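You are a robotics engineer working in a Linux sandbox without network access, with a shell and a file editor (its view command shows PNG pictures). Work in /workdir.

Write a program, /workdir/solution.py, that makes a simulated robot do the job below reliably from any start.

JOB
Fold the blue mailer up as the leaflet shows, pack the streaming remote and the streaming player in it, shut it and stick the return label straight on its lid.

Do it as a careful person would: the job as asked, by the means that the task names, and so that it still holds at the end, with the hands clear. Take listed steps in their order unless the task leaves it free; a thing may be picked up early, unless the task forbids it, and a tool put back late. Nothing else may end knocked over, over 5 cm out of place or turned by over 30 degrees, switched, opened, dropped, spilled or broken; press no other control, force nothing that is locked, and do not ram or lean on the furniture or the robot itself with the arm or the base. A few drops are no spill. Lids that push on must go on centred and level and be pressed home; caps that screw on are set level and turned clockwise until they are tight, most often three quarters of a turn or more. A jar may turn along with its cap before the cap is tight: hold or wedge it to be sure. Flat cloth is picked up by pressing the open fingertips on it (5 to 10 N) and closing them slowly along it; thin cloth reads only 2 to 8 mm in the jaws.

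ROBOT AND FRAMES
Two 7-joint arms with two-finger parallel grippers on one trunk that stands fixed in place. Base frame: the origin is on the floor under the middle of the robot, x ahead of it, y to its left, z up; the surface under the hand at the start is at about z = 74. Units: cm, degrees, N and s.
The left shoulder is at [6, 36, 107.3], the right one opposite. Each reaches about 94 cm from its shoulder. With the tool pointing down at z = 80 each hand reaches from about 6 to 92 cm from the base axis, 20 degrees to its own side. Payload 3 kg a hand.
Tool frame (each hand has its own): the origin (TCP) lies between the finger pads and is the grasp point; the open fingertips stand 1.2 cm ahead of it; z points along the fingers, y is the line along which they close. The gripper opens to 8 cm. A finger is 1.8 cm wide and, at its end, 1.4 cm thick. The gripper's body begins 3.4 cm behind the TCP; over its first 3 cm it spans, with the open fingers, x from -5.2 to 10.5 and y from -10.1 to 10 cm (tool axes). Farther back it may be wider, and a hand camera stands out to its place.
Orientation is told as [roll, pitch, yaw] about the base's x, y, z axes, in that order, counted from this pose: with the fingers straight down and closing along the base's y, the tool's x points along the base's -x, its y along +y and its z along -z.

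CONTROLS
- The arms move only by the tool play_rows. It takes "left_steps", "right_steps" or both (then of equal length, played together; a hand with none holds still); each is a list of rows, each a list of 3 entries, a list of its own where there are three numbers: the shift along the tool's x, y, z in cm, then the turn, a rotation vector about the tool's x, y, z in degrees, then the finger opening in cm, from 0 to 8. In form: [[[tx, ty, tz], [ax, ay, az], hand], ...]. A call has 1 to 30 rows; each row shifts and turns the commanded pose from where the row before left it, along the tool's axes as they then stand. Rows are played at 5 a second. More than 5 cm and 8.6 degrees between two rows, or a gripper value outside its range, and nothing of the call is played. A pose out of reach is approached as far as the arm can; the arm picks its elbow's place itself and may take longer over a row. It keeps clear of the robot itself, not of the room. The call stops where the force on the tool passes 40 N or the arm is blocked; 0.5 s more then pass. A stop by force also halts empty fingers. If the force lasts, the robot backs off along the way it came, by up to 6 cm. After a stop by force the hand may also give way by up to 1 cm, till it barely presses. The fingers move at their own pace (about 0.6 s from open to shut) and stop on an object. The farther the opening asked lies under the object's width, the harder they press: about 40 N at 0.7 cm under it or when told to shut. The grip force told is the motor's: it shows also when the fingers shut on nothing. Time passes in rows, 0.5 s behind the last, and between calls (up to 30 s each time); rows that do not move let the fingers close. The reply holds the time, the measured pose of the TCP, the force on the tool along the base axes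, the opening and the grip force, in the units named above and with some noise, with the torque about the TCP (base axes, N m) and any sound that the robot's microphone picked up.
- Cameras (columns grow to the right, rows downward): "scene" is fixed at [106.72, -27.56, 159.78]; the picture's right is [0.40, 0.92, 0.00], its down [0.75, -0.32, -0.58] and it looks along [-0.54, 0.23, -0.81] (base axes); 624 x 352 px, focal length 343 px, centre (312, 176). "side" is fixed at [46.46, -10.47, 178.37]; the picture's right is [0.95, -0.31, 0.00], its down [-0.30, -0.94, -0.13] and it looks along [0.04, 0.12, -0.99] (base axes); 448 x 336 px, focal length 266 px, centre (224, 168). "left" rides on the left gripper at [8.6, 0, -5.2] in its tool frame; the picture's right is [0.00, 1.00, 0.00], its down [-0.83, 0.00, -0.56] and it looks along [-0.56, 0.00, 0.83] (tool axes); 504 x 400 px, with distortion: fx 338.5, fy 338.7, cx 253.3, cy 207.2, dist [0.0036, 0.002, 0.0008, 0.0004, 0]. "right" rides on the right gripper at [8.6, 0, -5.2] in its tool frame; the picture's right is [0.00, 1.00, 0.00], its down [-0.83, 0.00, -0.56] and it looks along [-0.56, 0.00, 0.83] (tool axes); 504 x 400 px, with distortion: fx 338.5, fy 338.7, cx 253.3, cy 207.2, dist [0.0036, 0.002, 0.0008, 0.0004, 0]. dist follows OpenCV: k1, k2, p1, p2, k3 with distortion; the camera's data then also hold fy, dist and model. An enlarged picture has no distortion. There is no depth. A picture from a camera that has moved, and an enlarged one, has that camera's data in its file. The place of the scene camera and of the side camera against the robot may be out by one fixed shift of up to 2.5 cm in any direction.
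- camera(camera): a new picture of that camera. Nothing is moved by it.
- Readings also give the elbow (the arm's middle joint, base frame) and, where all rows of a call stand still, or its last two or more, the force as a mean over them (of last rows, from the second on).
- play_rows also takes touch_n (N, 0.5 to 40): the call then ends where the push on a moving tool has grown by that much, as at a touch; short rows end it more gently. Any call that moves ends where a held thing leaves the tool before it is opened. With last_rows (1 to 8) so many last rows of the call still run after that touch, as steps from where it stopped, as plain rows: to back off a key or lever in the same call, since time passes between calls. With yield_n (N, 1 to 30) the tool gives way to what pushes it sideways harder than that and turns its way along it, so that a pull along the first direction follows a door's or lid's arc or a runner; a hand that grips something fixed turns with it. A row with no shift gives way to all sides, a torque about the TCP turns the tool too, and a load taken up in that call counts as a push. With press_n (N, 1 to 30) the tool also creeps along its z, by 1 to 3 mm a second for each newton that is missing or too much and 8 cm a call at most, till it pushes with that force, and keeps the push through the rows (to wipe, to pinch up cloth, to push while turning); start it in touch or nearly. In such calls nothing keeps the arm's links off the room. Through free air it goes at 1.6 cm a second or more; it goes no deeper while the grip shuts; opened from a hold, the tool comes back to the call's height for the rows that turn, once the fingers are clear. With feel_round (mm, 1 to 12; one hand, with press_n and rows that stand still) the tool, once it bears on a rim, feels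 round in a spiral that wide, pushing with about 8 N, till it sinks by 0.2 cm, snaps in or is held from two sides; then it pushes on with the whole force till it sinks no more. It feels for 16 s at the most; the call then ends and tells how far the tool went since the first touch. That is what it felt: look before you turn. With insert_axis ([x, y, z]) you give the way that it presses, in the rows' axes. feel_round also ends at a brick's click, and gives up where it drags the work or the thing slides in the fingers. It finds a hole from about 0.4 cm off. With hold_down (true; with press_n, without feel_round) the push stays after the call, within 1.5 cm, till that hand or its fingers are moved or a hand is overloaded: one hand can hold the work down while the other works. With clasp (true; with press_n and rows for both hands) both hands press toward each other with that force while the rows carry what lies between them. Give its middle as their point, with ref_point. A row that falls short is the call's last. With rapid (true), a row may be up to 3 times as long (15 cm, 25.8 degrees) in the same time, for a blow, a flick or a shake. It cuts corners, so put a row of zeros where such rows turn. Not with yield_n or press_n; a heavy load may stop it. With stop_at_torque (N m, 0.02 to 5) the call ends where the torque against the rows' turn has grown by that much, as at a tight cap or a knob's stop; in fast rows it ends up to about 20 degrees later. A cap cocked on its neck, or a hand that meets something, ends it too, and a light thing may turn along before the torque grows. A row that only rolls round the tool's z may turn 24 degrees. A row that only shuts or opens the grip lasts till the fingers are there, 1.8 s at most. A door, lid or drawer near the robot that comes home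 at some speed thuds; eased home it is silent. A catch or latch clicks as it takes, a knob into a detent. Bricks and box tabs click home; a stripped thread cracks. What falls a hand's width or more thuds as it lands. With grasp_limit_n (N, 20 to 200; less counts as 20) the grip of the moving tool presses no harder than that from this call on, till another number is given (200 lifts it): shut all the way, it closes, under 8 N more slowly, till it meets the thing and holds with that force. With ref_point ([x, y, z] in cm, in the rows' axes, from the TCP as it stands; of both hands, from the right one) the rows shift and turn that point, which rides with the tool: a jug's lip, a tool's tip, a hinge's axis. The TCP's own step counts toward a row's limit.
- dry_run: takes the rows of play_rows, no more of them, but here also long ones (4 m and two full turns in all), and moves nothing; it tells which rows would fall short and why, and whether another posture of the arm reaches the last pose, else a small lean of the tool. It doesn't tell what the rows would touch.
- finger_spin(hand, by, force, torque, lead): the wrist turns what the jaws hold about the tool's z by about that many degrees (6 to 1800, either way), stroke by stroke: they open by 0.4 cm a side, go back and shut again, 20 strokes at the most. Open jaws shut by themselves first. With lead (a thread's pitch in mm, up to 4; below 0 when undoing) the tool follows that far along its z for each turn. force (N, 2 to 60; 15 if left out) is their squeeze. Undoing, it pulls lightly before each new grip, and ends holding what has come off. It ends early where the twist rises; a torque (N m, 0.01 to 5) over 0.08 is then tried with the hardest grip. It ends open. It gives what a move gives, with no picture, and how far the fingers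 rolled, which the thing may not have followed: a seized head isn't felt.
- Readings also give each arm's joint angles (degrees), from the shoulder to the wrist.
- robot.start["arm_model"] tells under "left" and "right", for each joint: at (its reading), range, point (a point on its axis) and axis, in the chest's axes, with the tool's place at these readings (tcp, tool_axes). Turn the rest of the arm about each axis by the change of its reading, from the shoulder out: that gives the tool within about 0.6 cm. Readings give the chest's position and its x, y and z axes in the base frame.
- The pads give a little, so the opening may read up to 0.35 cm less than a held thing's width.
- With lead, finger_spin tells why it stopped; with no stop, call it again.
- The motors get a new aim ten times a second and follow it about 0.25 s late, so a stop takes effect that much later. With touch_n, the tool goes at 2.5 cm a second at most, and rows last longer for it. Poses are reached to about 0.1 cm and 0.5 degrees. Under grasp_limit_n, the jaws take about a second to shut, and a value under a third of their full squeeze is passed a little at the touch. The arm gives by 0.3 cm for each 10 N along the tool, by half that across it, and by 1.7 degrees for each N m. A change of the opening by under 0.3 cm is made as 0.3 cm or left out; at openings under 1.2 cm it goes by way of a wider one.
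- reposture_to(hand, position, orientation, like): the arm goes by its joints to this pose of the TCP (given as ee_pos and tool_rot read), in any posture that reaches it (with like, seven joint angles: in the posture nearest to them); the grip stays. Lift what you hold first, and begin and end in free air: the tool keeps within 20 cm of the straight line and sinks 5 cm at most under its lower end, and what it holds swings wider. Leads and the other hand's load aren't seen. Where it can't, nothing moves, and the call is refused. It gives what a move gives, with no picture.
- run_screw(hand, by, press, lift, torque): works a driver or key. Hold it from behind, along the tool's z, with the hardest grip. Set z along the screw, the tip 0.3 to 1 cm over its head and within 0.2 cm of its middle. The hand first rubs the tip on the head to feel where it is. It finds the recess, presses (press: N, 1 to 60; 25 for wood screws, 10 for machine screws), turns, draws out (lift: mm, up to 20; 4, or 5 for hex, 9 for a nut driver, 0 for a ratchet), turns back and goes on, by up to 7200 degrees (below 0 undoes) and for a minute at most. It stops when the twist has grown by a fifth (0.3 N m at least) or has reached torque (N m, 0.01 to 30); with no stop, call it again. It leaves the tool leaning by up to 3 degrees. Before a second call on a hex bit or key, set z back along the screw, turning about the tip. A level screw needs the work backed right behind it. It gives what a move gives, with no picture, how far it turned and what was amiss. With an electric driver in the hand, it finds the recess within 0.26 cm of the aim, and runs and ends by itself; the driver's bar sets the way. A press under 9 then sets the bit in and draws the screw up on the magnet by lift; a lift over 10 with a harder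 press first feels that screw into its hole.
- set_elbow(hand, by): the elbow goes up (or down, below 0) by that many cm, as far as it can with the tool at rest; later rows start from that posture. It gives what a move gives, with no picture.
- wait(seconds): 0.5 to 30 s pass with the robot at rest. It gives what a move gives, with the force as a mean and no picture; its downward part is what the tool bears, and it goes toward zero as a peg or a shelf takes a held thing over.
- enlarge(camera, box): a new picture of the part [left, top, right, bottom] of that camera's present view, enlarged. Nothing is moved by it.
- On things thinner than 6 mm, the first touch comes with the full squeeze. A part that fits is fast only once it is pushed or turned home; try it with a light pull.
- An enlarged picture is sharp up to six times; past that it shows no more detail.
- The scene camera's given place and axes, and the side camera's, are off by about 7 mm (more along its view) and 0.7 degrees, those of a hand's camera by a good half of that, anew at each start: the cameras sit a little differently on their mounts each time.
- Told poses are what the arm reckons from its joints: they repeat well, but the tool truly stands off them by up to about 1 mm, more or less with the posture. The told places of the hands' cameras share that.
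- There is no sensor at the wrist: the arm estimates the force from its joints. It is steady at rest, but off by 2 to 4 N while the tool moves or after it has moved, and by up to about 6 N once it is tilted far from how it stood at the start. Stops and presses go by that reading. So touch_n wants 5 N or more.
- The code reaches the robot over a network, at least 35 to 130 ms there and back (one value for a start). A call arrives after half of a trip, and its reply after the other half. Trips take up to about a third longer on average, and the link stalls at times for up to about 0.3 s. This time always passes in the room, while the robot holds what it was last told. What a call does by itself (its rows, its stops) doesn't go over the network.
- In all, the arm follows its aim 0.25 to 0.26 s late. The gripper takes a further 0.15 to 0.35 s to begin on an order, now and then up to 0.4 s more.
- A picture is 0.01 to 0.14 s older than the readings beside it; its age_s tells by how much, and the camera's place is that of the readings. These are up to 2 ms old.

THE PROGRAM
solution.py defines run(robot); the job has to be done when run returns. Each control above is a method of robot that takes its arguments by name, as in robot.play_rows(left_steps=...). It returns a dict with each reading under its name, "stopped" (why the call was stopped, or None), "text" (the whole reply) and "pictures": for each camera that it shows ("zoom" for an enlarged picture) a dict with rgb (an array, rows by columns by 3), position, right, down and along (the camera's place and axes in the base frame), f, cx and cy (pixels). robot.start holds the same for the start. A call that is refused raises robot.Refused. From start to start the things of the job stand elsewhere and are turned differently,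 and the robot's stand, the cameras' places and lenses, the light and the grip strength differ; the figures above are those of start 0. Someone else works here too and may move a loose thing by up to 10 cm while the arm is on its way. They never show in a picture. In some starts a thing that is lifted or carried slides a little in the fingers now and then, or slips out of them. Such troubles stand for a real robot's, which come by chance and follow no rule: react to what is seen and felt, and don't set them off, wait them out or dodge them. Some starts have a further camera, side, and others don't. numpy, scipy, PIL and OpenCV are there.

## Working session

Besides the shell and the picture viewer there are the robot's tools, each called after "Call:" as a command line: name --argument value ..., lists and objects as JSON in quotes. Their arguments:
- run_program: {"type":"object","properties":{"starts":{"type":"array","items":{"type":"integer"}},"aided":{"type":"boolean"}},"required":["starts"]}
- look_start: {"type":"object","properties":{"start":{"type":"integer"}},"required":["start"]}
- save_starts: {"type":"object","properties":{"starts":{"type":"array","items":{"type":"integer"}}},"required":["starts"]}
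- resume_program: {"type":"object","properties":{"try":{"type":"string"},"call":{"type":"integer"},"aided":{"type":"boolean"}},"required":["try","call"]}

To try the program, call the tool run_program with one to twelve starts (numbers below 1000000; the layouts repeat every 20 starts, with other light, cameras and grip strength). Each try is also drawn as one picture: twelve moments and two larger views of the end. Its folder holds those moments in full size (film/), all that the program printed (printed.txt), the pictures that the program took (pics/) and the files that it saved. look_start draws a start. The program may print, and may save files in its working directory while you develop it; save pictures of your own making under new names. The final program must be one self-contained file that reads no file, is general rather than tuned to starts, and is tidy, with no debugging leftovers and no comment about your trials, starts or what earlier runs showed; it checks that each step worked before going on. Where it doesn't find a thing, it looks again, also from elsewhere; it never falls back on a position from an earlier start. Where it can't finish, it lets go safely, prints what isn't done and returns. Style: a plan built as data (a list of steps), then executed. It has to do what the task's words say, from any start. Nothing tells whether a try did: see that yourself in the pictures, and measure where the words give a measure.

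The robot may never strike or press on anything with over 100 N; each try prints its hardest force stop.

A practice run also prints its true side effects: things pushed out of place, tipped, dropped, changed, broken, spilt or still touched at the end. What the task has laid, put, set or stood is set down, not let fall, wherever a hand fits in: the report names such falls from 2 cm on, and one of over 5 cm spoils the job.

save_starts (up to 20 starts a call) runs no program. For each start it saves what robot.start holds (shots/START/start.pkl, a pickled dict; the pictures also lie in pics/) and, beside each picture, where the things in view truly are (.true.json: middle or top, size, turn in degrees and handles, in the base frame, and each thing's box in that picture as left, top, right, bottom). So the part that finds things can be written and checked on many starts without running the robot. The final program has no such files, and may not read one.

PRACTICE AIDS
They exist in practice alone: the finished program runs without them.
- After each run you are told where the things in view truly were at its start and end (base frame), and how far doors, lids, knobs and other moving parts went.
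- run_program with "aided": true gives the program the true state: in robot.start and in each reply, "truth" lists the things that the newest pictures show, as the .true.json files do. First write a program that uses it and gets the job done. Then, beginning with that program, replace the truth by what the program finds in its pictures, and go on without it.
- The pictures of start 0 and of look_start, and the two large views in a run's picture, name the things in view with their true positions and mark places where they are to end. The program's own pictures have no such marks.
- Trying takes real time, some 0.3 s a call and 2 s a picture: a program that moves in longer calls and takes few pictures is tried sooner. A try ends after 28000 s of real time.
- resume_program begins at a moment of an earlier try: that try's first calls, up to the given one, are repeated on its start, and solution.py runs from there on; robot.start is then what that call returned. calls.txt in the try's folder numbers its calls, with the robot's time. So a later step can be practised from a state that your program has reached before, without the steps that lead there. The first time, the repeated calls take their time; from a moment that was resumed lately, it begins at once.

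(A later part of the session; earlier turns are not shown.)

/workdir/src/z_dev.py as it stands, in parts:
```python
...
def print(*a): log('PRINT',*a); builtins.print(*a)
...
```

View /workdir/runs/102_start510/film.png

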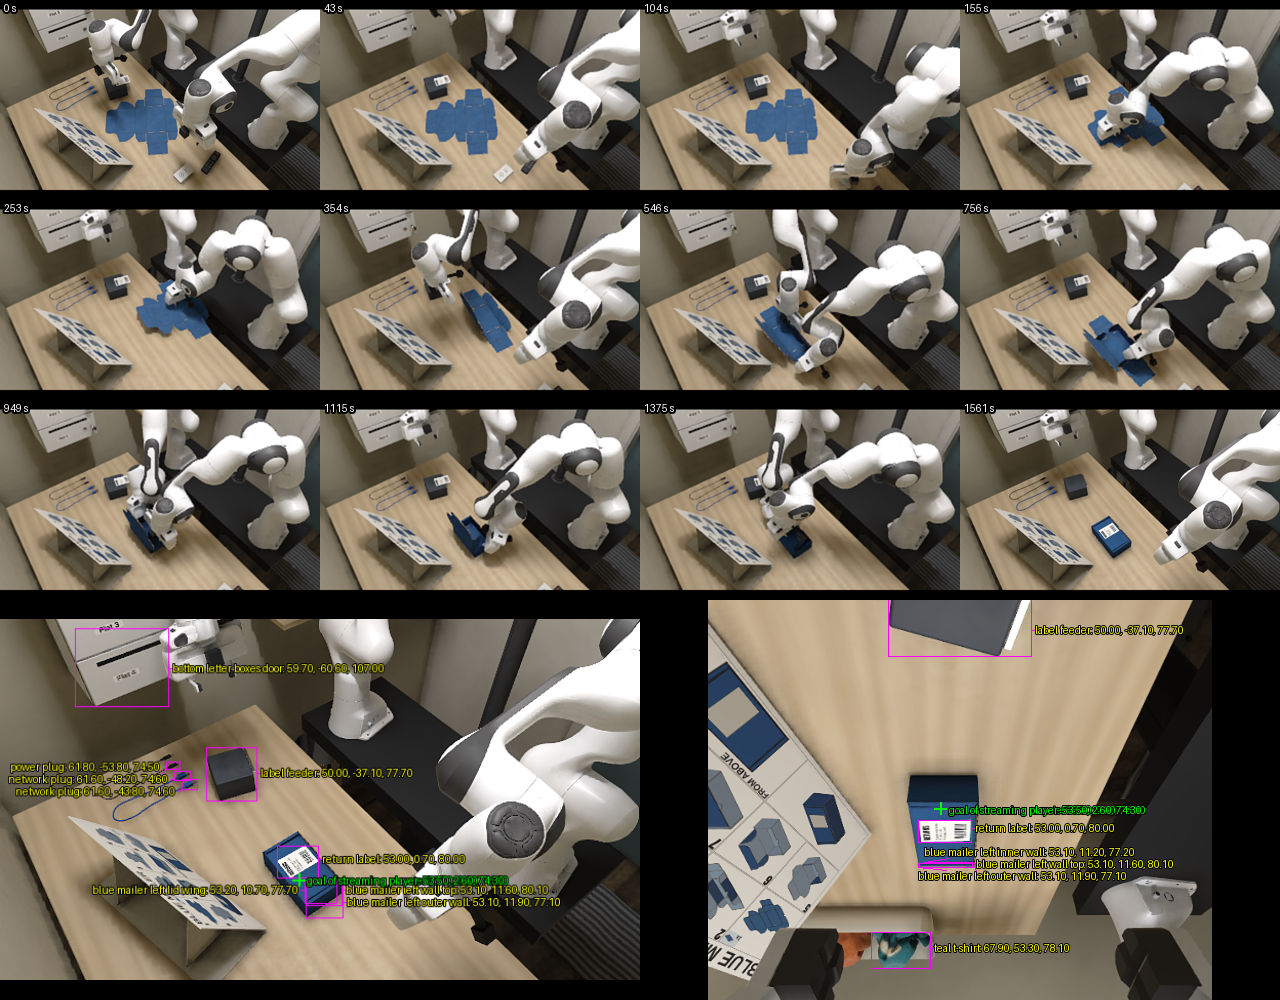

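```bash
cd /workdir && sed -n 1,260p runs/102_start510/calls.txt | cut -c1-110 | awk 'NR>=40 && NR<=230' | awk '{printf "%s | ", $0; if (NR%3==0) print ""}' | head -70; echo; ls runs/102_start510/pics | grep png | head -70 | tr '\n' ' '
```

```text
40 76.8 s play_rows | 41 79.0 s play_rows | 42 80.0 s play_rows | 
43 81.4 s play_rows | 44 81.5 s camera | 45 83.6 s reposture_to | 
46 84.8 s play_rows | 47 84.9 s camera | 48 85.0 s camera | 
49 88.9 s play_rows | 50 89.0 s camera | 51 92.2 s play_rows | 
52 92.2 s camera | 53 94.6 s play_rows | 54 97.0 s play_rows | 
55 103.6 s play_rows | 56 107.6 s play_rows | 57 109.8 s play_rows | 
58 110.8 s play_rows | 59 115.9 s play_rows | 60 116.0 s camera | 
61 118.1 s reposture_to | 62 119.3 s play_rows | 63 119.4 s camera | 
64 119.5 s camera | 65 124.2 s play_rows | 66 127.6 s play_rows | 
67 130.4 s play_rows | 68 137.1 s play_rows | 69 138.3 s play_rows | 
70 140.1 s play_rows | 71 141.4 s play_rows | 72 144.1 s reposture_to | 
73 146.0 s play_rows | 74 147.4 s play_rows | 75 149.8 s reposture_to | 
76 150.9 s play_rows | 77 151.0 s camera | 78 151.2 s camera | 
79 155.3 s play_rows | 80 158.9 s play_rows | 81 161.5 s play_rows | 
82 163.1 s play_rows | 83 164.8 s play_rows | 84 166.0 s play_rows | 
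85 168.1 s reposture_to | 86 169.3 s play_rows | 87 170.6 s play_rows | 
88 173.4 s reposture_to | 89 175.3 s play_rows | 90 175.4 s camera | 
91 175.5 s camera | 92 179.5 s reposture_to | 93 180.7 s play_rows | 
94 182.3 s play_rows | 95 184.9 s play_rows | 96 187.3 s play_rows | 
97 188.7 s play_rows | 98 193.5 s play_rows | 99 197.2 s play_rows | 
100 200.0 s play_rows | 101 204.0 s play_rows | 102 206.4 s play_rows | 
103 207.4 s play_rows | 104 210.5 s reposture_to | 105 211.7 s play_rows | 
106 211.8 s camera | 107 211.9 s camera | 108 216.7 s play_rows | 
109 219.9 s play_rows | 110 224.1 s play_rows | 111 224.2 s camera | 
112 225.9 s play_rows | 113 226.0 s camera | 114 229.6 s play_rows | 
115 234.2 s play_rows | 116 236.6 s play_rows | 117 240.0 s play_rows | 
118 246.7 s play_rows | 119 247.5 s play_rows | 120 248.9 s play_rows | 
121 252.7 s reposture_to | 122 254.4 s play_rows | 123 254.5 s camera | 
124 258.8 s play_rows | 125 258.9 s camera | 126 260.0 s play_rows | 
127 261.4 s play_rows | 128 264.8 s play_rows | 129 268.7 s play_rows | 
130 268.8 s camera | 131 269.9 s play_rows | 132 271.3 s play_rows | 
133 274.7 s play_rows | 134 275.8 s play_rows | 135 279.9 s play_rows | 
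136 280.0 s camera | 137 281.1 s play_rows | 138 282.5 s play_rows | 
139 285.9 s play_rows | 140 288.4 s play_rows | 141 288.5 s camera | 
142 289.8 s play_rows | 143 291.1 s play_rows | 144 294.5 s play_rows | 
145 296.1 s play_rows | 146 296.2 s camera | 147 297.7 s play_rows | 
148 297.8 s camera | 149 301.1 s play_rows | 150 302.0 s play_rows | 
151 304.5 s reposture_to | 152 306.2 s play_rows | 153 306.3 s camera | 
154 306.4 s camera | 155 310.4 s play_rows | 156 311.8 s play_rows | 
157 314.8 s play_rows | 158 317.6 s play_rows | 159 317.7 s camera | 
160 323.2 s play_rows | 161 324.4 s play_rows | 162 329.4 s play_rows | 
163 336.0 s play_rows | 164 338.6 s play_rows | 165 345.1 s play_rows | 
166 346.1 s play_rows | 167 348.3 s play_rows | 168 350.3 s play_rows | 
169 351.6 s reposture_to | 170 352.8 s play_rows | 171 353.8 s play_rows | 
172 357.6 s reposture_to | 173 358.8 s play_rows | 174 358.9 s camera | 
175 359.0 s camera | 176 364.1 s play_rows | 177 366.1 s play_rows | 
178 368.3 s play_rows | 179 369.7 s play_rows | 180 372.7 s play_rows | 
181 377.3 s play_rows | 182 379.7 s play_rows | 183 381.7 s play_rows | 
184 383.4 s play_rows | 185 388.0 s reposture_to | 186 389.2 s play_rows | 
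187 389.3 s camera | 188 389.4 s camera | 189 394.6 s play_rows | 
190 394.6 s camera | 191 398.1 s reposture_to | 192 399.3 s play_rows | 
193 402.5 s play_rows | 194 402.6 s camera | 195 406.0 s reposture_to | 
196 407.2 s play_rows | 197 407.3 s camera | 198 407.4 s camera | 
199 415.4 s play_rows | 200 416.8 s play_rows | 201 419.6 s play_rows | 
202 422.4 s play_rows | 203 427.0 s play_rows | 204 433.6 s play_rows | 
205 437.8 s play_rows | 206 442.1 s play_rows | 207 444.3 s play_rows | 
208 446.1 s play_rows | 209 447.5 s reposture_to | 210 448.8 s play_rows | 
211 450.6 s play_rows | 212 454.6 s reposture_to | 213 456.2 s play_rows | 
214 456.3 s camera | 215 456.4 s camera | 216 460.4 s play_rows | 
217 460.5 s camera | 218 463.9 s reposture_to | 219 465.1 s play_rows | 
220 468.3 s play_rows | 221 468.4 s camera | 222 471.7 s reposture_to | 
223 472.9 s play_rows | 224 473.0 s camera | 225 473.1 s camera | 
226 481.6 s play_rows | 227 481.7 s camera | 228 485.1 s reposture_to | 
229 486.3 s play_rows | 230 489.4 s play_rows | 
000_left.png 000_right.png 000_scene.png 000_side.png 006_left.png 007_right.png 010_left.png 012_left.png 017_right.png 020_right.png 025_left.png 027_right.png 034_left.png 035_right.png 037_left.png 040_left.png 055_left.png 059_left.png 060_right.png 062_left.png 065_left.png 076_left.png 079_left.png 080_right.png 096_left.png 097_right.png 112_left.png 113_right.png 131_left.png 132_right.png 137_right.png 139_right.png 151_right.png 153_right.png 159_right.png 165_right.png 171_right.png 176_right.png 178_right.png 184_left.png 185_right.png 191_right.png 208_left.png 209_right.png 222_left.png 223_right.png 226_left.png 230_right.png 233_left.png 234_right.png 252_left.png 253_right.png 255_left.png 260_right.png 263_left.png 264_right.png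 266_left.png 271_right.png 274_left.png 275_right.png 288_left.png 289_right.png 309_left.png 310_right.png 323_left.png 324_right.png 352_left.png 353_right.png 366_left.png 367_right.png 
```

```bash
cd /workdir && grep -n "not to be made out" solution.py; grep -n "^def \|^class \|    def " solution.py | cut -c1-120
```

```text
711:            raise Trouble('the mailer is not to be made out')
24:class Trouble(Exception):
28:def vec(*a):
32:def cs(deg):
36:def rot(axis, deg):
41:def ori(yaw=0.0, lean=0.0, to=0.0):
47:def wrap(deg, middle=0.0, period=360.0):
51:class Frame:
54:    def __init__(self, origin, yaw):
57:    def point(self, p):
60:    def local(self, p):
63:    def pose(self, tip, R, grip):
66:    def sub(self, origin, yaw):
70:def at(place, R, grip, part):
75:def shifted(pose, by, grip=None):
79:def tcp(pose):
83:def row(a, b):
89:def reading(reply, h):
100:class Arms:
103:    def __init__(self, robot):
107:    def measured(self, h):
110:    def width(self, h):
113:    def force(self, h):
116:    def call(self, control, **arguments):
122:    def resync(self, h):
125:    def split(self, paths, step, turn):
139:    def play(self, paths, step=3.0, turn=8.0, rest=0, again=0, **options):
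163:    def both(self, paths, again=2, **options):
169:    def move(self, h, path, **options):
172:    def settle(self, h, path, **options):
177:    def grip(self, h, opening, **options):
180:    def rise(self, h, height):
185:    def reposture(self, h, goal, like):
197:    def swing(self, h, goal, like):
203:    def parked(self, h):
206:    def park(self, h, height):
213:    def heading(h, R):
218:    def travel(self, h, goal, height):
243:def arm_balls(reply, h, fingers_only):
255:class View:
258:    def __init__(self, name, picture, reply, mount):
278:    def camera(self):
283:    def local(self, points):
287:    def project(self, points):
291:    def sample(self, image, pixels):
295:    def scale(self, point):
300:def cover(shape, outlines):
308:def is_warm(rgb):
313:class Fit:
316:    def __init__(self, shape, views, mask, signal):
323:    def outlines(view, faces):
326:    def shading(self, view, state, size, zoom):
337:    def scorer(self, state):
347:        def score(s):
357:    def misfit(self, state):
369:    def search(self, state, spread, rounds=(1.0, 1.0, 0.5, 0.25, 0.12)):
373:        def worth(s):
385:    def edges(self, k, state, reach):
412:    def refine(self, state, spread, mounts=(), reaches=(0.8, 0.8, 0.5, 0.5, 0.3, 0.3)):
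419:        def unpack(x):
423:        def misses(x):
444:def both_sides(*half):
471:def turn_about(axis, deg):
475:def panel_frames(state):
485:def mailer_faces(state, eye):
490:def height(state):
494:def is_blue(rgb):
499:def is_white(rgb):
503:def is_black(rgb):
515:class Slab:
518:    def __init__(self, name, length, width, height, colour):
521:    def corners(self, margin=0.0):
524:    def faces(self, state, eye):
539:def from_above(views, mask, z):
549:def find_blank(views):
561:def find_slab(views, slab, z, where):
578:def find_edge(views, middle, inward):
605:def through(*knots, pitch):
614:def way(*frames, pitch):
619:def turned(pose, pivot, R):
623:class Flap:
626:    def __init__(self, frame, length, flip=False):
629:    def touch(self, out, z, lean, up=0.0):
634:    def edge(self, angle, lean, up, off=0.0):
639:    def arc(self, *knots, pitch=2.5):
645:class Bench:
648:    def __init__(self, robot):
660:    def box(self):
664:    def box(self, frame):
667:    def is_locked(self, s):
670:    def view(self, h):
673:    def view_from(self, h, target, R=ori(0, 15, 0), distance=46):
677:    def park(self, *hands):
681:    def front_views(self):
688:    def look(self, changed=(), more_views=()):
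714:    def spot(self, view, slab, near, within):
719:    def seek(self, h, slab, near, within):
727:    def find(self, h, slab, near, within):
732:    def survey(self):
755:    def lane(self, right, left):
761:class Holds(Bench):
764:    def on_side(self, s, tip, R, opening):
769:    def hold_down(self, h, pose, force):
776:    def hold_flap(self, force):
779:    def hold_rim(self, s, hold, force):
782:    def let_up(self, h, by=4.0):
787:    def pinch(self, h, pose, depth, thickness=0.3):
797:    def unpinch(self, h, opening=5.0, by=5.0):
802:    def pinch_front(self, s, grasp):
811:    def lean_front(self, h, angle):
816:    def astride_tuck(self, s, chain, opening=0.0):
822:    def pinch_tuck(self, s, grasp):
826:    def bend_lid(self, s, chain, n=12):
831:    def drag(self, goal):
837:        def poses(box, z):
850:    def slide(self, goal):
862:    def bring(self, room):
876:class Folding(Holds):
878:    def raise_front(self):
882:        def pose(lean, opening, z=-0.8, back=0.0):
887:        def bearing(angle):
906:    def draw_floor(self, x, u, opening):
923:    def bend_back(self):
941:    def check_lid_edge(self):
945:    def raise_back(self):
960:    def crease_front(self):
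970:    def fold_ears(self, s):
978:    def fold_back_ear(self, s):
982:        def pose(angle, radius, yaw, lean, opening, z, tilt):
997:    def fold_front_ear(self, s):
1001:        def pose(angle, z):
1012:    def raise_side(self, s):
1016:        def pose(angle, radius, lean, opening):
1039:    def roll_inner(self, s, meanwhile=lambda n: {}):
1043:        def pose(outer, inner, radius, lean):
1051:        def sweep(*knots):
1054:        def astride(outer):
1072:    def latch(self, s):
1076:        def pose(z, gap, lean, opening=None):
1093:    def clicked_home(self, s):
1101:    def lock_right(self):
1115:    def lock_left(self):
1125:    def fold_wing(self, s):
1129:        def pose(angle, radius, yaw, off=0.0):
1144:    def crease_tuck(self):
1154:    def on_lid(self, lid, below, tuck=None):
1156:        def along(angle, length, off):
1162:    def bring_lid_over(self):
1166:        def pose(lid):
1179:    def tuck_in(self):
1183:        def pose(lid, below, pitch, opening):
1186:        def astride(lid, below, tuck, down=3.8):
1190:        def sweep(shape, *knots):
1205:    def press_lid(self):
1211:class Job(Folding):
1214:    def hover(self, slab, R=None):
1225:    def pick(self, slab):
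1236:    def carry(self, slab, path, **options):
1246:    def release(self, slab):
1249:    def check_aside(self, slab, goal):
1255:    def set_remote_aside(self):
1263:    def draw_player_aside(self):
1274:    def pack(self, slab, level):
1278:        def pose(u, z, opening=slab.width - 1.2):
1281:        def inside():
1297:    def take_label(self):
1303:        def pose(x, z, opening):
1315:    def lay_label(self):
1321:        def pose(u, z, opening=0.0):
1336:    def lid(self):
1340:    def label_on_lid(self):
1343:    def press_label(self):
1354:    def inspect_label(self):
1369:def ears(s):
1373:def side_flap(s):
1377:def double_wall(s):
1413:def let_go(job):
1425:def usual(step):
1429:def check(job, step, more_views=()):
1437:def attempt(job, step):
1451:def start_over(job, step):
1457:def succeeds(action, job, step):
1466:def execute(job, plan):
1478:def run(robot):
```

```bash
cd /workdir && sed -n 676,713p solution.py && sed -n 876,969p solution.py && sed -n 1366,1479p solution.py
```

```text
    def park(self, *hands):
        for h in hands or HANDS:
            self.arms.park(h, self.clear + 2)

    def front_views(self):
        views = []
        for h, s in SIDE.items():
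            views.append(self.view_from(h, self.box.point((4, 0, 0)), ori(-20 * s, 6, 0), 46))
            self.park(h)
        return views

    def look(self, changed=(), more_views=()):
        """Find the mailer again with the parked hands' cameras; `changed` gives the angles expected of creases just worked."""
        fit = Fit(mailer_faces, [*more_views, *(self.view(h) for h in HANDS if self.arms.parked(h))], *BLUE)
        rocks = len(fit.views) > 1 and self.shape['back'] < 30 < self.shape['front']      # the lid outweighs the floor
        unworked = {name: 0.0 for name in PANELS if self.state[name] == 0 and name not in changed}
        fixed = {**unworked, **self.locked, **({} if rocks else {'tilt': 0.0})}
        changed = {name: angle for name, angle in {'tilt': self.state['back'], **dict(changed)}.items() if name not in fixed}
        score, found, before = fit.scorer(self.state), [], {**self.state, **fixed}
        guesses = sorted(({**before, **self.shape, **changed, **fixed}, {**before, **changed}), key=score, reverse=True)
        for guess, room, bend in ((guesses[0], 1.5, 8), (guesses[0], 6, 25), (guesses[1], 14, 25), (before, 14, 25)):
            spread = {'x': room, 'y': room, 'yaw': 2.5 * room, **{name: 40 if name in changed else bend for name in FLAT if name not in fixed}}
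            near = fit.search(guess, spread)
            far = max([{**near, name: a} for name in changed for a in np.linspace(self.shape[name], changed[name], 9)] + [near], key=score)
            rough = far if score(far) > score(near) + 4 else near
            fine = fit.refine(rough, spread)
            for name in FLAT:               # a flap that hardly shows in the outline is better told by its shade
                if abs(fine[name] - rough[name]) > 6:
                    fine = max(fine, {**fine, name: rough[name]}, key=score)
            found.append(fine)
            misfit = fit.misfit(max(found, key=score))
            if misfit < 7:
                break
        if misfit > 25:
            raise Trouble('the mailer is not to be made out')
        self.state = max(found, key=score)

class Folding(Holds):

    def raise_front(self):
        """One finger holds the floor while the other, beyond the table's edge, rolls the wall up."""
        arms, h, inner = self.arms, 'left', 2.0

        def pose(lean, opening, z=-0.8, back=0.0):
            heel = 1.4 * (lean > 0)
            place = (FRONT + inner + heel - back, -6, z)
            return self.box.pose(*at(place, ori(-90, lean, 0), opening, (0, opening / 2 + heel, 0)))

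        def bearing(angle):
            """The pose with the upper corner of the outer pad on the wall, 5 cm from its crease."""
            leans = np.arange(-17, 30.1, 0.5)
            (c, s), (cos, sin), heel = cs(leans), cs(angle), 1.4 * (leans > 0)
            u, z = inner + heel + PAD * s, PAD * c
            span = (u * sin + z * cos + 0.15) / np.maximum(c * sin - s * cos, 1e-3)
            k = np.argmin(np.abs((z + span * s) * sin - (u - span * c) * cos - 5.0))
            return pose(leans[k], float(np.clip(span[k] - heel[k], 1.4, 8)))

        arms.swing(h, pose(-17, 8, 15, 1.6), (20, 42, 40, 132, -85, 40, 40))
        arms.settle(h, pose(-17, 8, 6, 1.6))
        arms.move(h, [pose(-17, 8, 0.9, 1.6), pose(-17, 8, 0.7)], step=0.8)
        arms.move(h, pose(-17, 8), step=0.2, rest=1)
        arms.move(h, pose(-17, 7.2), rest=3)
        for angles in (range(4, 61, 3), range(61, 92, 3), range(94, 119, 3)):
            arms.move(h, [bearing(a) for a in angles], rest=2)
        arms.move(h, [pose(*r) for r in through((30, 1.6, -0.8), (28, 5, -0.2), (18, 8, 0.5), pitch=(2, 0.5, 1))], rest=2)
        arms.settle(h, pose(18, 8, 7), step=1.0)

    def draw_floor(self, x, u, opening):
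        """Press on the floor at `u` with the left hand, draw the blank to this x and turn its lid toward the right arm."""
        arms, h = self.arms, 'left'
        for _ in range(7):
            start, (tip, R, _) = self.box, arms.pose[h]
            if np.linalg.norm(start.local(tip) - (u, -3, 0)) > 1.2:
                tip, R, _ = press = start.pose(vec(u, -3, -0.05), ori(-90), opening)
                arms.rise(h, TABLE + 3)
                arms.travel(h, shifted(press, 3 * Z), self.clear if arms.parked(h) else TABLE)
                arms.move(h, press, step=0.25, rest=1)
            goal = Frame((np.clip(x, start.o[0] - 8, start.o[0] + 6), start.o[1], TABLE), -9)
            arms.move(h, [f.pose(start.local(tip), start.M.T @ R, opening) for f in way(start, goal, pitch=0.4)], rest=1)
            self.box = goal
            self.look()
            if abs(self.state['x'] - x) < 0.4:
                return

    def bend_back(self):
        """Tip the blank over the table's edge so that the lid rises, get under it and bend it up."""
        arms, h = self.arms, 'left'
        self.draw_floor(self.edge + 1, 0, 6.0)
        tipped = [turned(arms.pose[h], vec(self.edge + 0.5, 0, TABLE), rot(Y, -a)) for a in range(13)]
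        arms.move(h, tipped, rest=1)
        lid = Flap(self.box.sub((BACK, -4, 0), -90), 21.66, flip=True)
        arms.travel('right', lid.edge(7, 18, 1.5, 1.5), self.clear)
        arms.move('right', [lid.edge(7, 18, 1.5), lid.edge(14, 20, 2.2)], step=0.5)
        arms.both({h: tipped[::-1], 'right': arms.pose['right']}, rest=1)
        lift = [lid.edge(a, 20 + (a - 14) * 0.25, 2.2, -0.3) for a in range(14, 53, 2)]
        arms.both({h: tipped[0], 'right': lift + lift[::-2] + [lid.edge(12, 18, 2.2, 1.5)]})
        self.park('right')
        self.look({'back': 13, 'lid': 6})
        self.draw_floor(max(self.edge + 2, 39.5), -1.4, 3.0)
        self.check_lid_edge()
        self.let_up(h, 7)

    def check_lid_edge(self):
        if self.state['back'] + 0.7 * self.state['lid'] < 8:
            raise Trouble("there is no room for a finger under the lid's edge")

    def raise_back(self):
        """Get under the lid's edge again and fold the back wall far over."""
        arms, h = self.arms, 'right'
        self.hold_flap(20)
        self.look({'back': 8, 'lid': 5})
        self.check_lid_edge()
        lid = Flap(self.box.sub((BACK, -3, 0), -90), 21.66, flip=True)
        arms.travel(h, lid.edge(7, 16, 1.5, 1.5), self.clear)
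        arms.move(h, lid.edge(7, 16, 1.5), step=0.5)
        arms.move(h, [lid.edge(a, 16 + (a - 8) * 0.22, 2.2, -0.3) for a in np.arange(10, 63, 2.5)])
        knots = (64, 19.3, 28), (100, 18.6, 30), (112, 13, 30), (130, 13, 15), (149, 13, 15)
        arms.move(h, lid.arc(*knots), rest=2)
        arms.move(h, lid.arc(*knots[:1:-1], (95, 19, 30), (66, 19.5, 28), (62, 25, 15), pitch=4))
        self.let_up('left')

    def crease_front(self):
        """Fold the front wall flat in, so that it springs back to upright."""
        self.hold_flap(20)
        push = Flap(self.box.sub((FRONT, -4, 0), 90), 5.8).arc((35, 5, 0), (168, 5, 0), pitch=3)
        self.arms.travel('right', push[0], self.clear)
        self.arms.play({'right': push}, rest=2, touch_n=30, again=4)
        reached = np.argmin([np.linalg.norm(pose[0] - self.arms.measured('right')[0]) for pose in push])
        self.arms.move('right', push[max(reached - 2, 9):8:-2])
        self.let_up('left')

Step = namedtuple('Step', 'what act args room expect', defaults=((), None, {}))


def ears(s):
    return {('back ear', s): (85, 50, 130), ('front ear', s): (76, 50, 130)}


def side_flap(s):
    return {('outer', s): (35, 20, 100), ('inner', s): (2, -40, 180)}


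def double_wall(s):
    return {(name, s): (angle, angle - 15, angle + 15) for name, angle in LOCKED.items()}


ATTEMPTS = 4
LEFT_ROOM, RIGHT_ROOM = Room(24, 35.5), Room(37.5, 22)
PLAN = [
    Step('find the mailer, the table edge and the label', Job.survey),
    Step('set the remote aside', Job.set_remote_aside),
    Step('draw the player aside', Job.draw_player_aside),
    Step('raise the front wall', Job.raise_front, (), Room(24, 40, True), {'front': (56, 47, 110)}),
    Step('bend the back wall', Job.bend_back),
    Step('raise the back wall', Job.raise_back, (), None, {'back': (71, 50, 100), 'lid': (8, -20, 45)}),
    Step('crease the front wall', Job.crease_front, (), LEFT_ROOM,
         {'front': (90, 72, 115), ('front ear', 1): (-20, -70, 30), ('front ear', -1): (-20, -70, 30)}),
    Step('fold the left ears in', Job.fold_ears, (1,), LEFT_ROOM, {**ears(1), 'back': (60, 40, 100)}),
    Step('fold the right ears in', Job.fold_ears, (-1,), RIGHT_ROOM, ears(-1)),
    Step('raise the right side wall', Job.raise_side, (-1,), RIGHT_ROOM, side_flap(-1)),
    Step('roll the right inner wall in and lock it', Job.lock_right, (), RIGHT_ROOM,
         {**double_wall(-1), 'front': (86, 72, 102), 'back': (84, 72, 102), 'lid': (-2, -40, 40)}),
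    Step('raise the left side wall', Job.raise_side, (1,), LEFT_ROOM, side_flap(1)),
    Step('roll the left inner wall in and lock it', Job.lock_left, (), LEFT_ROOM, {**double_wall(1), 'lid': (-2, -40, 40)}),
    Step('fold the left wing in', Job.fold_wing, (1,), LEFT_ROOM, {('wing', 1): (92, 70, 130)}),
    Step('fold the right wing in', Job.fold_wing, (-1,), Room(31.5, 22), {('wing', -1): (92, 70, 130)}),
    Step('fold the tuck flap in', Job.crease_tuck, (), None, {'tuck': (59, 35, 110), 'lid': (-54, -90, -25)}),
    Step('pack the remote', Job.pack, (REMOTE, 0.3)),
    Step('pack the player', Job.pack, (PLAYER, 0.3 + REMOTE.height)),
    Step('bring the lid over', Job.bring_lid_over, (), None, {'lid': (7, -15, 50)}),
    Step('tuck the lid in', Job.tuck_in, (), None, {'lid': (90, 68, 180), 'tuck': (92, 0, 180)}),
    Step('press the lid home', Job.press_lid, (), None, {'lid': (90, 79, 180)}),
    Step('lay the label on the lid', Job.lay_label),
    Step('press the label on', Job.press_label),
    Step('have the label straight and wholly on the lid', Job.inspect_label),
]


def let_go(job):
    """Open the fingers, draw them back and park both hands."""
    arms = job.arms
    for h in HANDS:
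        if not arms.parked(h):
            arms.resync(h)
            tip, R, _ = arms.pose[h]
            opening = min(arms.width(h) + 2.5, 8)
            arms.play({h: [(tip, R, opening)] * 4 + [(tip - 5 * R[:, 2], R, opening)]}, step=1.0, again=2)
    job.park()


def usual(step):
    return {name: angles[0] for name, angles in step.expect.items()}


def check(job, step, more_views=()):
    """See that the creases which the step worked have come to rest as they should."""
    job.look(usual(step), more_views)
    for name, (_, least, most) in step.expect.items():
        if not least <= job.state[name] <= most:
            raise Trouble(f'the crease {name} stands at {job.state[name]:.0f} degrees')


def attempt(job, step):
    if job.state:
        job.clear = max(height(job.state), height({**job.state, **usual(step)}), TABLE + 9) + 4
    if step.room:
        job.bring(step.room)
    step.act(job, *step.args)
    job.park()
    try:
        check(job, step)
    except Trouble:
        check(job, step, job.front_views())
    job.shape.update({**usual(step), **job.locked})


def start_over(job, step):
    let_go(job)
    if job.state:
        job.look(usual(step), job.front_views())


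def succeeds(action, job, step):
    try:
        action(job, step)
        return True
    except (Trouble, job.robot.Refused) as trouble:
        print(f'{step.what}: {trouble}')
        return False


def execute(job, plan):
    for k, step in enumerate(plan):
        for _ in range(ATTEMPTS):
            if succeeds(attempt, job, step):
                break
            succeeds(start_over, job, step)
        else:
            print('Not done:', '; '.join(s.what for s in plan[k:]))
            return
    print('The mailer is folded, packed, shut and labelled.')


def run(robot):
    execute(Job(robot), PLAN)
```

```bash
cd /workdir && python3 - <<'E'
import cv2, numpy as np, glob, os
fs=sorted(glob.glob('runs/102_start510/pics/*.png'))
fs=[f for f in fs if 222<=int(os.path.basename(f)[:3])<=324]
ims=[]
for f in fs:
    im=cv2.resize(cv2.imread(f),(378,300))
    cv2.putText(im,os.path.basename(f)[:-4],(4,20),0,0.6,(0,0,255),2)
    ims.append(im)
while len(ims)%4: ims.append(np.zeros_like(ims[0]))
cv2.imwrite('v/a.png',np.vstack([np.hstack(ims[i:i+4]) for i in range(0,len(ims),4)]))
print(len(fs))
E
```

```text
22
```

View /workdir/v/a.png

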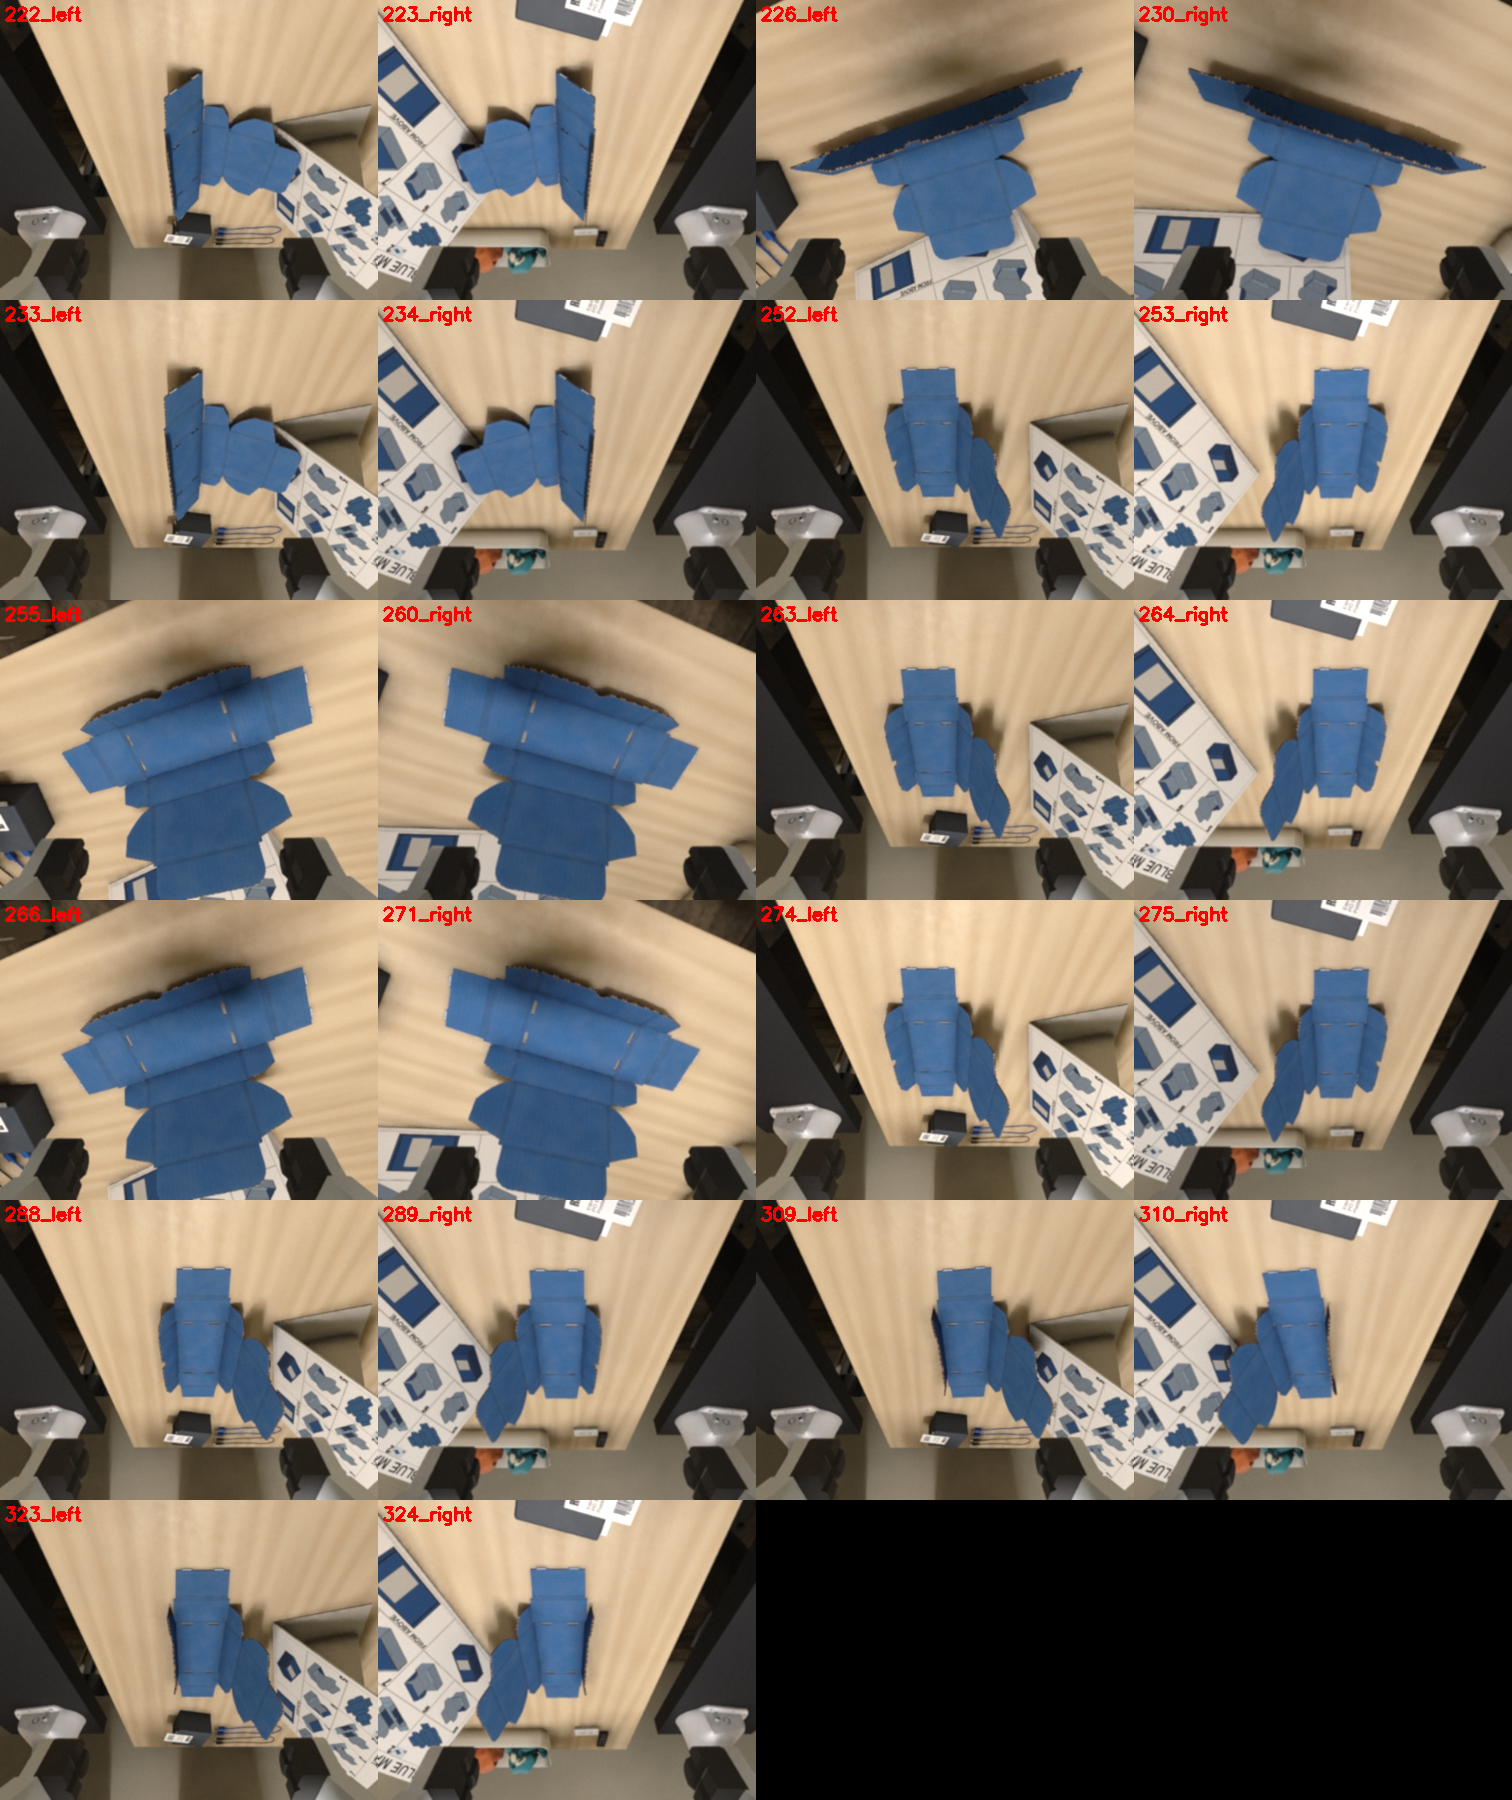

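```bash
cd /workdir && python3 - <<'E'
import cv2, numpy as np, glob, os
fs=sorted(glob.glob('runs/102_start510/pics/*.png'))
fs=[f for f in fs if 184<=int(os.path.basename(f)[:3])<=223]
ims=[]
for f in fs:
    im=cv2.resize(cv2.imread(f),(378,300))
    cv2.putText(im,os.path.basename(f)[:-4],(4,20),0,0.6,(0,0,255),2)
    ims.append(im)
im=cv2.imread('runs/102_start510/film/05_354s.png'); print(im.shape)
ims.append(cv2.resize(im[:, 100:100+int(im.shape[0]*378/300)],(378,300)))
while len(ims)%4: ims.append(np.zeros_like(ims[0]))
cv2.imwrite('v/a.png',np.vstack([np.hstack(ims[i:i+4]) for i in range(0,len(ims),4)]))
print(len(fs))
E
sed -n 440,493p solution.py; sed -n 643,676p solution.py; sed -n 730,875p solution.py
```

```text
(400, 640, 3)
7


# ---------------------------------------------------------------- the things

def both_sides(*half):
    return list(half) + [(u, -v) for u, v in half[::-1]]


FRONT, BACK, SIDE_FOLD = -5.41, 5.39, 9.33
EAR = [(5.7, 9), (11.1, 9), (10.95, 11.65), (9.5, 14.03), (5.7, 14.03)]
# Each panel: its parent, a point on its crease, the way it lies from there, and its outline in the flat blank.
PANELS = {
    'front': (None, (FRONT, 0), (-1, 0), both_sides((FRONT, 9), (-11.31, 9), (-11.31, 1.15), (-10.35, 0.7))),
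    'back': (None, (BACK, 0), (1, 0), both_sides((BACK, 9), (11.3, 9))),
    'lid': ('back', (11.3, 0), (1, 0), both_sides((11.3, 8.3), (21.77, 8.3))),
    'tuck': ('lid', (21.77, 0), (1, 0), both_sides((21.77, 7.8), (25.1, 7.8), (26.55, 7.2), (27.16, 5.8))),
}
for _s in (1, -1):
    for _name, _parent, _v, _outline in (
            ('outer', None, SIDE_FOLD, [(-5.6, SIDE_FOLD), (5.6, SIDE_FOLD), (5.6, 15.24), (-5.6, 15.24)]),
            ('top', ('outer', _s), 15.24, [(-5.15, 15.24), (5.15, 15.24), (5.15, 15.9), (-5.15, 15.9)]),
            ('inner', ('top', _s), 15.9, [(-5.15, 15.9), (5.15, 15.9), (4.85, 21.7), (-4.85, 21.7)]),
            ('front ear', 'front', 9, [(-u, v) for u, v in EAR]),
            ('back ear', 'back', 9, EAR),
            ('wing', 'lid', 8.2, [(11.6, 8.2), (12.35, 10.4), (14.05, 12), (16.3, 13.25), (19.45, 13.25), (21.27, 8.2)])):
        PANELS[_name, _s] = _parent, (0, _v * _s), (0, _s), [(u, v * _s) for u, v in _outline]
FLAT = dict.fromkeys([*PANELS, 'tilt'], 0.0)        # the creases' angles, and how far the floor has rocked up about its back
CARD = {name: np.array([(u, v, 0) for u, v in panel[3]]) for name, panel in PANELS.items()}
CARD[None] = np.array([(u, v, 0) for u, v in both_sides((FRONT, SIDE_FOLD), (BACK, SIDE_FOLD))])


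def turn_about(axis, deg):
    return cv2.Rodrigues(np.asarray(axis, float) * np.radians(deg))[0]


def panel_frames(state):
    """For each panel, the turn and the shift that take it from the flat blank to its place."""
    R, rock, heel = turn_about(Z, state['yaw']), turn_about(Y, state['tilt']), vec(BACK, 0, 0)
    frames = {None: (R @ rock, vec(state['x'], state['y'], TABLE + 0.15) + R @ (heel - rock @ heel))}
    for name, (parent, crease, (du, dv), _) in PANELS.items():
        (R, t), fold, crease = frames[parent], turn_about((dv, -du, 0), state[name]), vec(*crease, 0)
        frames[name] = R @ fold, t + R @ (crease - fold @ crease)
    return frames


def mailer_faces(state, eye):
    """The faces of the card that are turned toward the eye."""
    return [CARD[name] @ R.T + t + 0.15 * np.sign((eye - t) @ R[:, 2]) * R[:, 2] for name, (R, t) in panel_frames(state).items()]


def height(state):
    return max(face[:, 2].max() for face in mailer_faces(state, Z))




class Bench:
    """What is known of the table and the mailer, and the ways to look at them."""

    def __init__(self, robot):
        self.robot, self.arms = robot, Arms(robot)
        self.mount = {h: np.zeros(6) for h in HANDS}
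        self.shape = dict(FLAT)                     # the angles that the creases should have by now
        self.locked = {}                            # those that the locked walls hold fast
        self.state = None                           # the mailer as last seen: x, y, yaw and the creases' angles
        self.place = {}                             # where the other things were last seen
        self.feeder = None                          # where the feeder presents the label
        self.edge = self.end = None                 # x of the table's near edge, y of its left end
        self.clear = TABLE + 22                     # a height at which the hands pass over everything

    @property
    def box(self):
        return Frame((self.state['x'], self.state['y'], TABLE), self.state['yaw'])

    @box.setter
    def box(self, frame):
        self.state = {**self.state, 'x': frame.o[0], 'y': frame.o[1], 'yaw': frame.yaw}

    def is_locked(self, s):
        return ('outer', s) in self.locked

    def view(self, h):
        return View(h, self.arms.call('camera', camera=h)['pictures'][h], self.arms.reply, self.mount)

    def view_from(self, h, target, R=ori(0, 15, 0), distance=46):
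        self.arms.travel(h, at(target, R, 8.0, LENS + distance * LENS_AXIS), TABLE + 28)
        return self.view(h)

        return self.place[slab]

    def survey(self):
        """Find the blank, learn from it how the cameras sit on their mounts, and find the table's edge and the feeder."""
        self.park()
        views = [self.view(h) for h in HANDS]
        state = find_blank(views)
        middle = Frame((state['x'], state['y'], TABLE), state['yaw']).point((6, 0, 0)) if state else vec(55, 0, TABLE)
        for h, s in SIDE.items():
            target = vec(min(middle[0], 56), s * max(s * middle[1], -8), TABLE)
            views += [self.view_from(h, target), self.view_from(h, target, ori(-45 * s, 20, -45 * s), 44)]
            self.park(h)
        state = find_blank(views)
        if state is None:
            raise Trouble('the mailer is not to be seen')
        fit = Fit(mailer_faces, views, *BLUE)
        state = fit.refine(state, {'x': 5, 'y': 5, 'yaw': 10}, HANDS, (3, 2, 1.5, 1, 0.6, 0.4, 0.3, 0.3))
        if fit.misfit(state) > 25:
            raise Trouble('the pictures of the mailer do not agree')
        self.state = state
        self.edge = find_edge(views[2:], middle - 24 * X, X)
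        corner = vec(self.edge + 14, 59, TABLE)
        self.end = find_edge([self.view_from('left', corner - 10 * Y)], corner, -Y)
        self.feeder = self.find('right', LABEL, vec(self.edge + 20, -39, TABLE + FEEDER.height), 20)

    def lane(self, right, left):
        """The range of y in which the mailer leaves that much room to the feeder and to the left."""
        low = max(self.feeder.sub((2.9, 0, 0), 0).point(FEEDER.corners())[:, 1].max() + right, -8)
        return low, max(LEFT_LIMIT - left, low + 1)


class Holds(Bench):
    """Ways to hold the mailer and to move it."""

    def on_side(self, s, tip, R, opening):
        """A pose given for the mailer's left side, mirrored if s is -1."""
        mirror = np.diag([1.0, s, 1.0])
        return self.box.pose(mirror @ tip, mirror @ R @ mirror, opening)

    def hold_down(self, h, pose, force):
        """Come down to the pose, first along the fingers, and keep pressing there."""
        self.arms.travel(h, shifted(pose, 1.5 * Z - 4 * pose[1][:, 2]), self.clear)
        self.arms.settle(h, shifted(pose, 1.5 * Z))
        self.arms.move(h, pose, step=0.15, rest=1)
        self.arms.move(h, pose, rest=10, press_n=force, hold_down=True, insert_axis=(-Z @ pose[1]).tolist())

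    def hold_flap(self, force):
        self.hold_down('left', self.on_side(1, vec(0, 17.5, 0.7), ori(-90, 20, 90), 7.0), force)

    def hold_rim(self, s, hold, force):
        self.hold_down(HAND[s], self.on_side(s, *hold), force)

    def let_up(self, h, by=4.0):
        self.arms.resync(h)
        pose = shifted(self.arms.pose[h], 1.5 * Z)
        self.arms.settle(h, [pose, shifted(pose, -by * pose[1][:, 2])], step=1.0)

    def pinch(self, h, pose, depth, thickness=0.3):
        """Come astride a wall along the fingers, which are open as the pose has it, and shut them on it."""
        arms = self.arms
        arms.travel(h, shifted(pose, -depth * pose[1][:, 2]), self.clear)
        arms.settle(h, pose, step=1.0)
        arms.move(h, [pose[:2] + (g,) for g in [*np.arange(pose[2] - 1, 1.5, -1), 1.2]])
        arms.grip(h, 0.0)
        if not -0.2 < arms.width(h) - thickness < 0.3:
            raise Trouble('the card is not between the fingers')

    def unpinch(self, h, opening=5.0, by=5.0):
        arms = self.arms
        arms.move(h, [arms.pose[h][:2] + (g,) for g in np.linspace(arms.width(h), opening, 6)[1:]], rest=2)
        arms.settle(h, shifted(arms.pose[h], -by * arms.pose[h][1][:, 2]), step=1.2)

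    def pinch_front(self, s, grasp):
        """Take the front wall by its faces, near its end s."""
        (along, height, lean), angle = grasp, self.state['front']
        self.held = float(np.clip(angle, 73, 90))
        fold = rot(Y, self.held - 90)
        pose = self.on_side(s, vec(FRONT, along, 0.15) + height * fold @ Z, fold @ ori(-90, lean, 90), 0.0)
        self.pinch(HAND[s], shifted(pose, height * (cs(min(angle, 90))[1] - cs(self.held)[1]) * Z, 5.0), 8.3 - height)
        self.arms.move(HAND[s], [shifted(pose, 0.4 * Z)] * 3 + [pose], step=0.2, rest=1)

    def lean_front(self, h, angle):
        pose, hinge = self.arms.pose[h], self.box.point((FRONT, 0, 0.15))
        self.arms.move(h, [turned(pose, hinge, rot(self.box.M[:, 1], a)) for a, in through((0,), (angle - self.held,), pitch=4)], rest=1)
        self.held = angle

    def astride_tuck(self, s, chain, opening=0.0):
        """The hand on the tuck flap's edge, with the creases of back wall, lid and tuck flap at the angles of the chain."""
        along, height, lean = self.grasp
        u, z = vec(BACK, 0.15) + vec(5.91, 10.47, height) @ np.transpose(cs(np.cumsum(chain)))
        return self.on_side(s, vec(u, along, z), rot(Y, 90 - sum(chain)) @ ori(-90, lean, 90), opening)

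    def pinch_tuck(self, s, grasp):
        self.chain, self.grasp = (self.state['back'], self.state['lid'], self.state['tuck']), grasp
        self.pinch(HAND[s], self.astride_tuck(s, self.chain, 8.0), 7 - grasp[1])

    def bend_lid(self, s, chain, n=12):
        """The poses in which the hand on the tuck flap brings the three creases to these angles."""
        rows, self.chain = np.linspace(self.chain, chain, n + 1)[1:], chain
        return [self.astride_tuck(s, r) for r in rows]

    def drag(self, goal):
        """Draw the flat blank over the table with a fingertip of each hand."""
        arms, start = self.arms, self.box
        cramped = np.linalg.norm(goal.point((0, 17.5, 0))[:2] - (6, 36)) < 37.5
        spots = {'left': (16.5, 6.5) if cramped else (0, 17.5), 'right': (0, -8.3)}

        def poses(box, z):
            return {h: box.pose(vec(*spots[h], z), ori(-90 * SIDE[h]), 0.0) for h in HANDS}

        for h in HANDS:
            arms.travel(h, poses(start, 1.5)[h], self.clear)
        arms.both(poses(start, 0.0), step=0.2, rest=2)
        shift = goal.o - start.o
        clear = Frame(start.o + (0.4 * min(shift[0], 0), max(shift[1], 0), 0), start.yaw)
        beyond = Frame(goal.o + shift * (0.06 + 0.5 / max(np.linalg.norm(shift), 0.7)), goal.yaw)      # the fingertips slip a little
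        arms.both({h: [poses(f, 0.0)[h] for f in way(start, clear, beyond, pitch=0.45)] for h in HANDS}, rest=1)
        arms.both(poses(beyond, 3.0), step=0.5)
        self.box = goal

    def slide(self, goal):
        """Draw the mailer over the table by a locked side wall, or else by its front wall."""
        arms, start, s = self.arms, self.box, -1 if self.is_locked(-1) and not self.is_locked(1) else 1
        if self.is_locked(s):
            self.pinch(HAND[s], self.on_side(s, vec(-2.6, 8.95, 4.2), rot(Y, -25) @ ori(), 5.0), 4.5, DOUBLE)
        else:
            self.pinch_front(s, UPRIGHT)
        tip, R, _ = arms.pose[HAND[s]]
        arms.move(HAND[s], [f.pose(start.local(tip), start.M.T @ R, 0.0) for f in way(start, goal, pitch=0.7)], rest=1)
        self.box = goal
        self.unpinch(HAND[s])

    def bring(self, room):
        """Have the mailer stand square where the next step has room."""
        low, high = self.lane(room.right, room.left)
        x, slack = (self.edge + 6.8, 0.6) if room.at_edge else (min(55, self.edge + 27), 2.0)
        goal = Frame((x, np.clip(0, low + 0.5, high - 0.5), TABLE), 0)
        for _ in range(4):
            if abs(self.state['x'] - x) < slack and low - 0.5 < self.state['y'] < high + 0.5 and abs(self.state['yaw']) < 4:
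                return
            (self.drag if self.state['back'] < 30 else self.slide)(goal)
            self.park()
            self.look()
        raise Trouble('the mailer does not come to its place')
```

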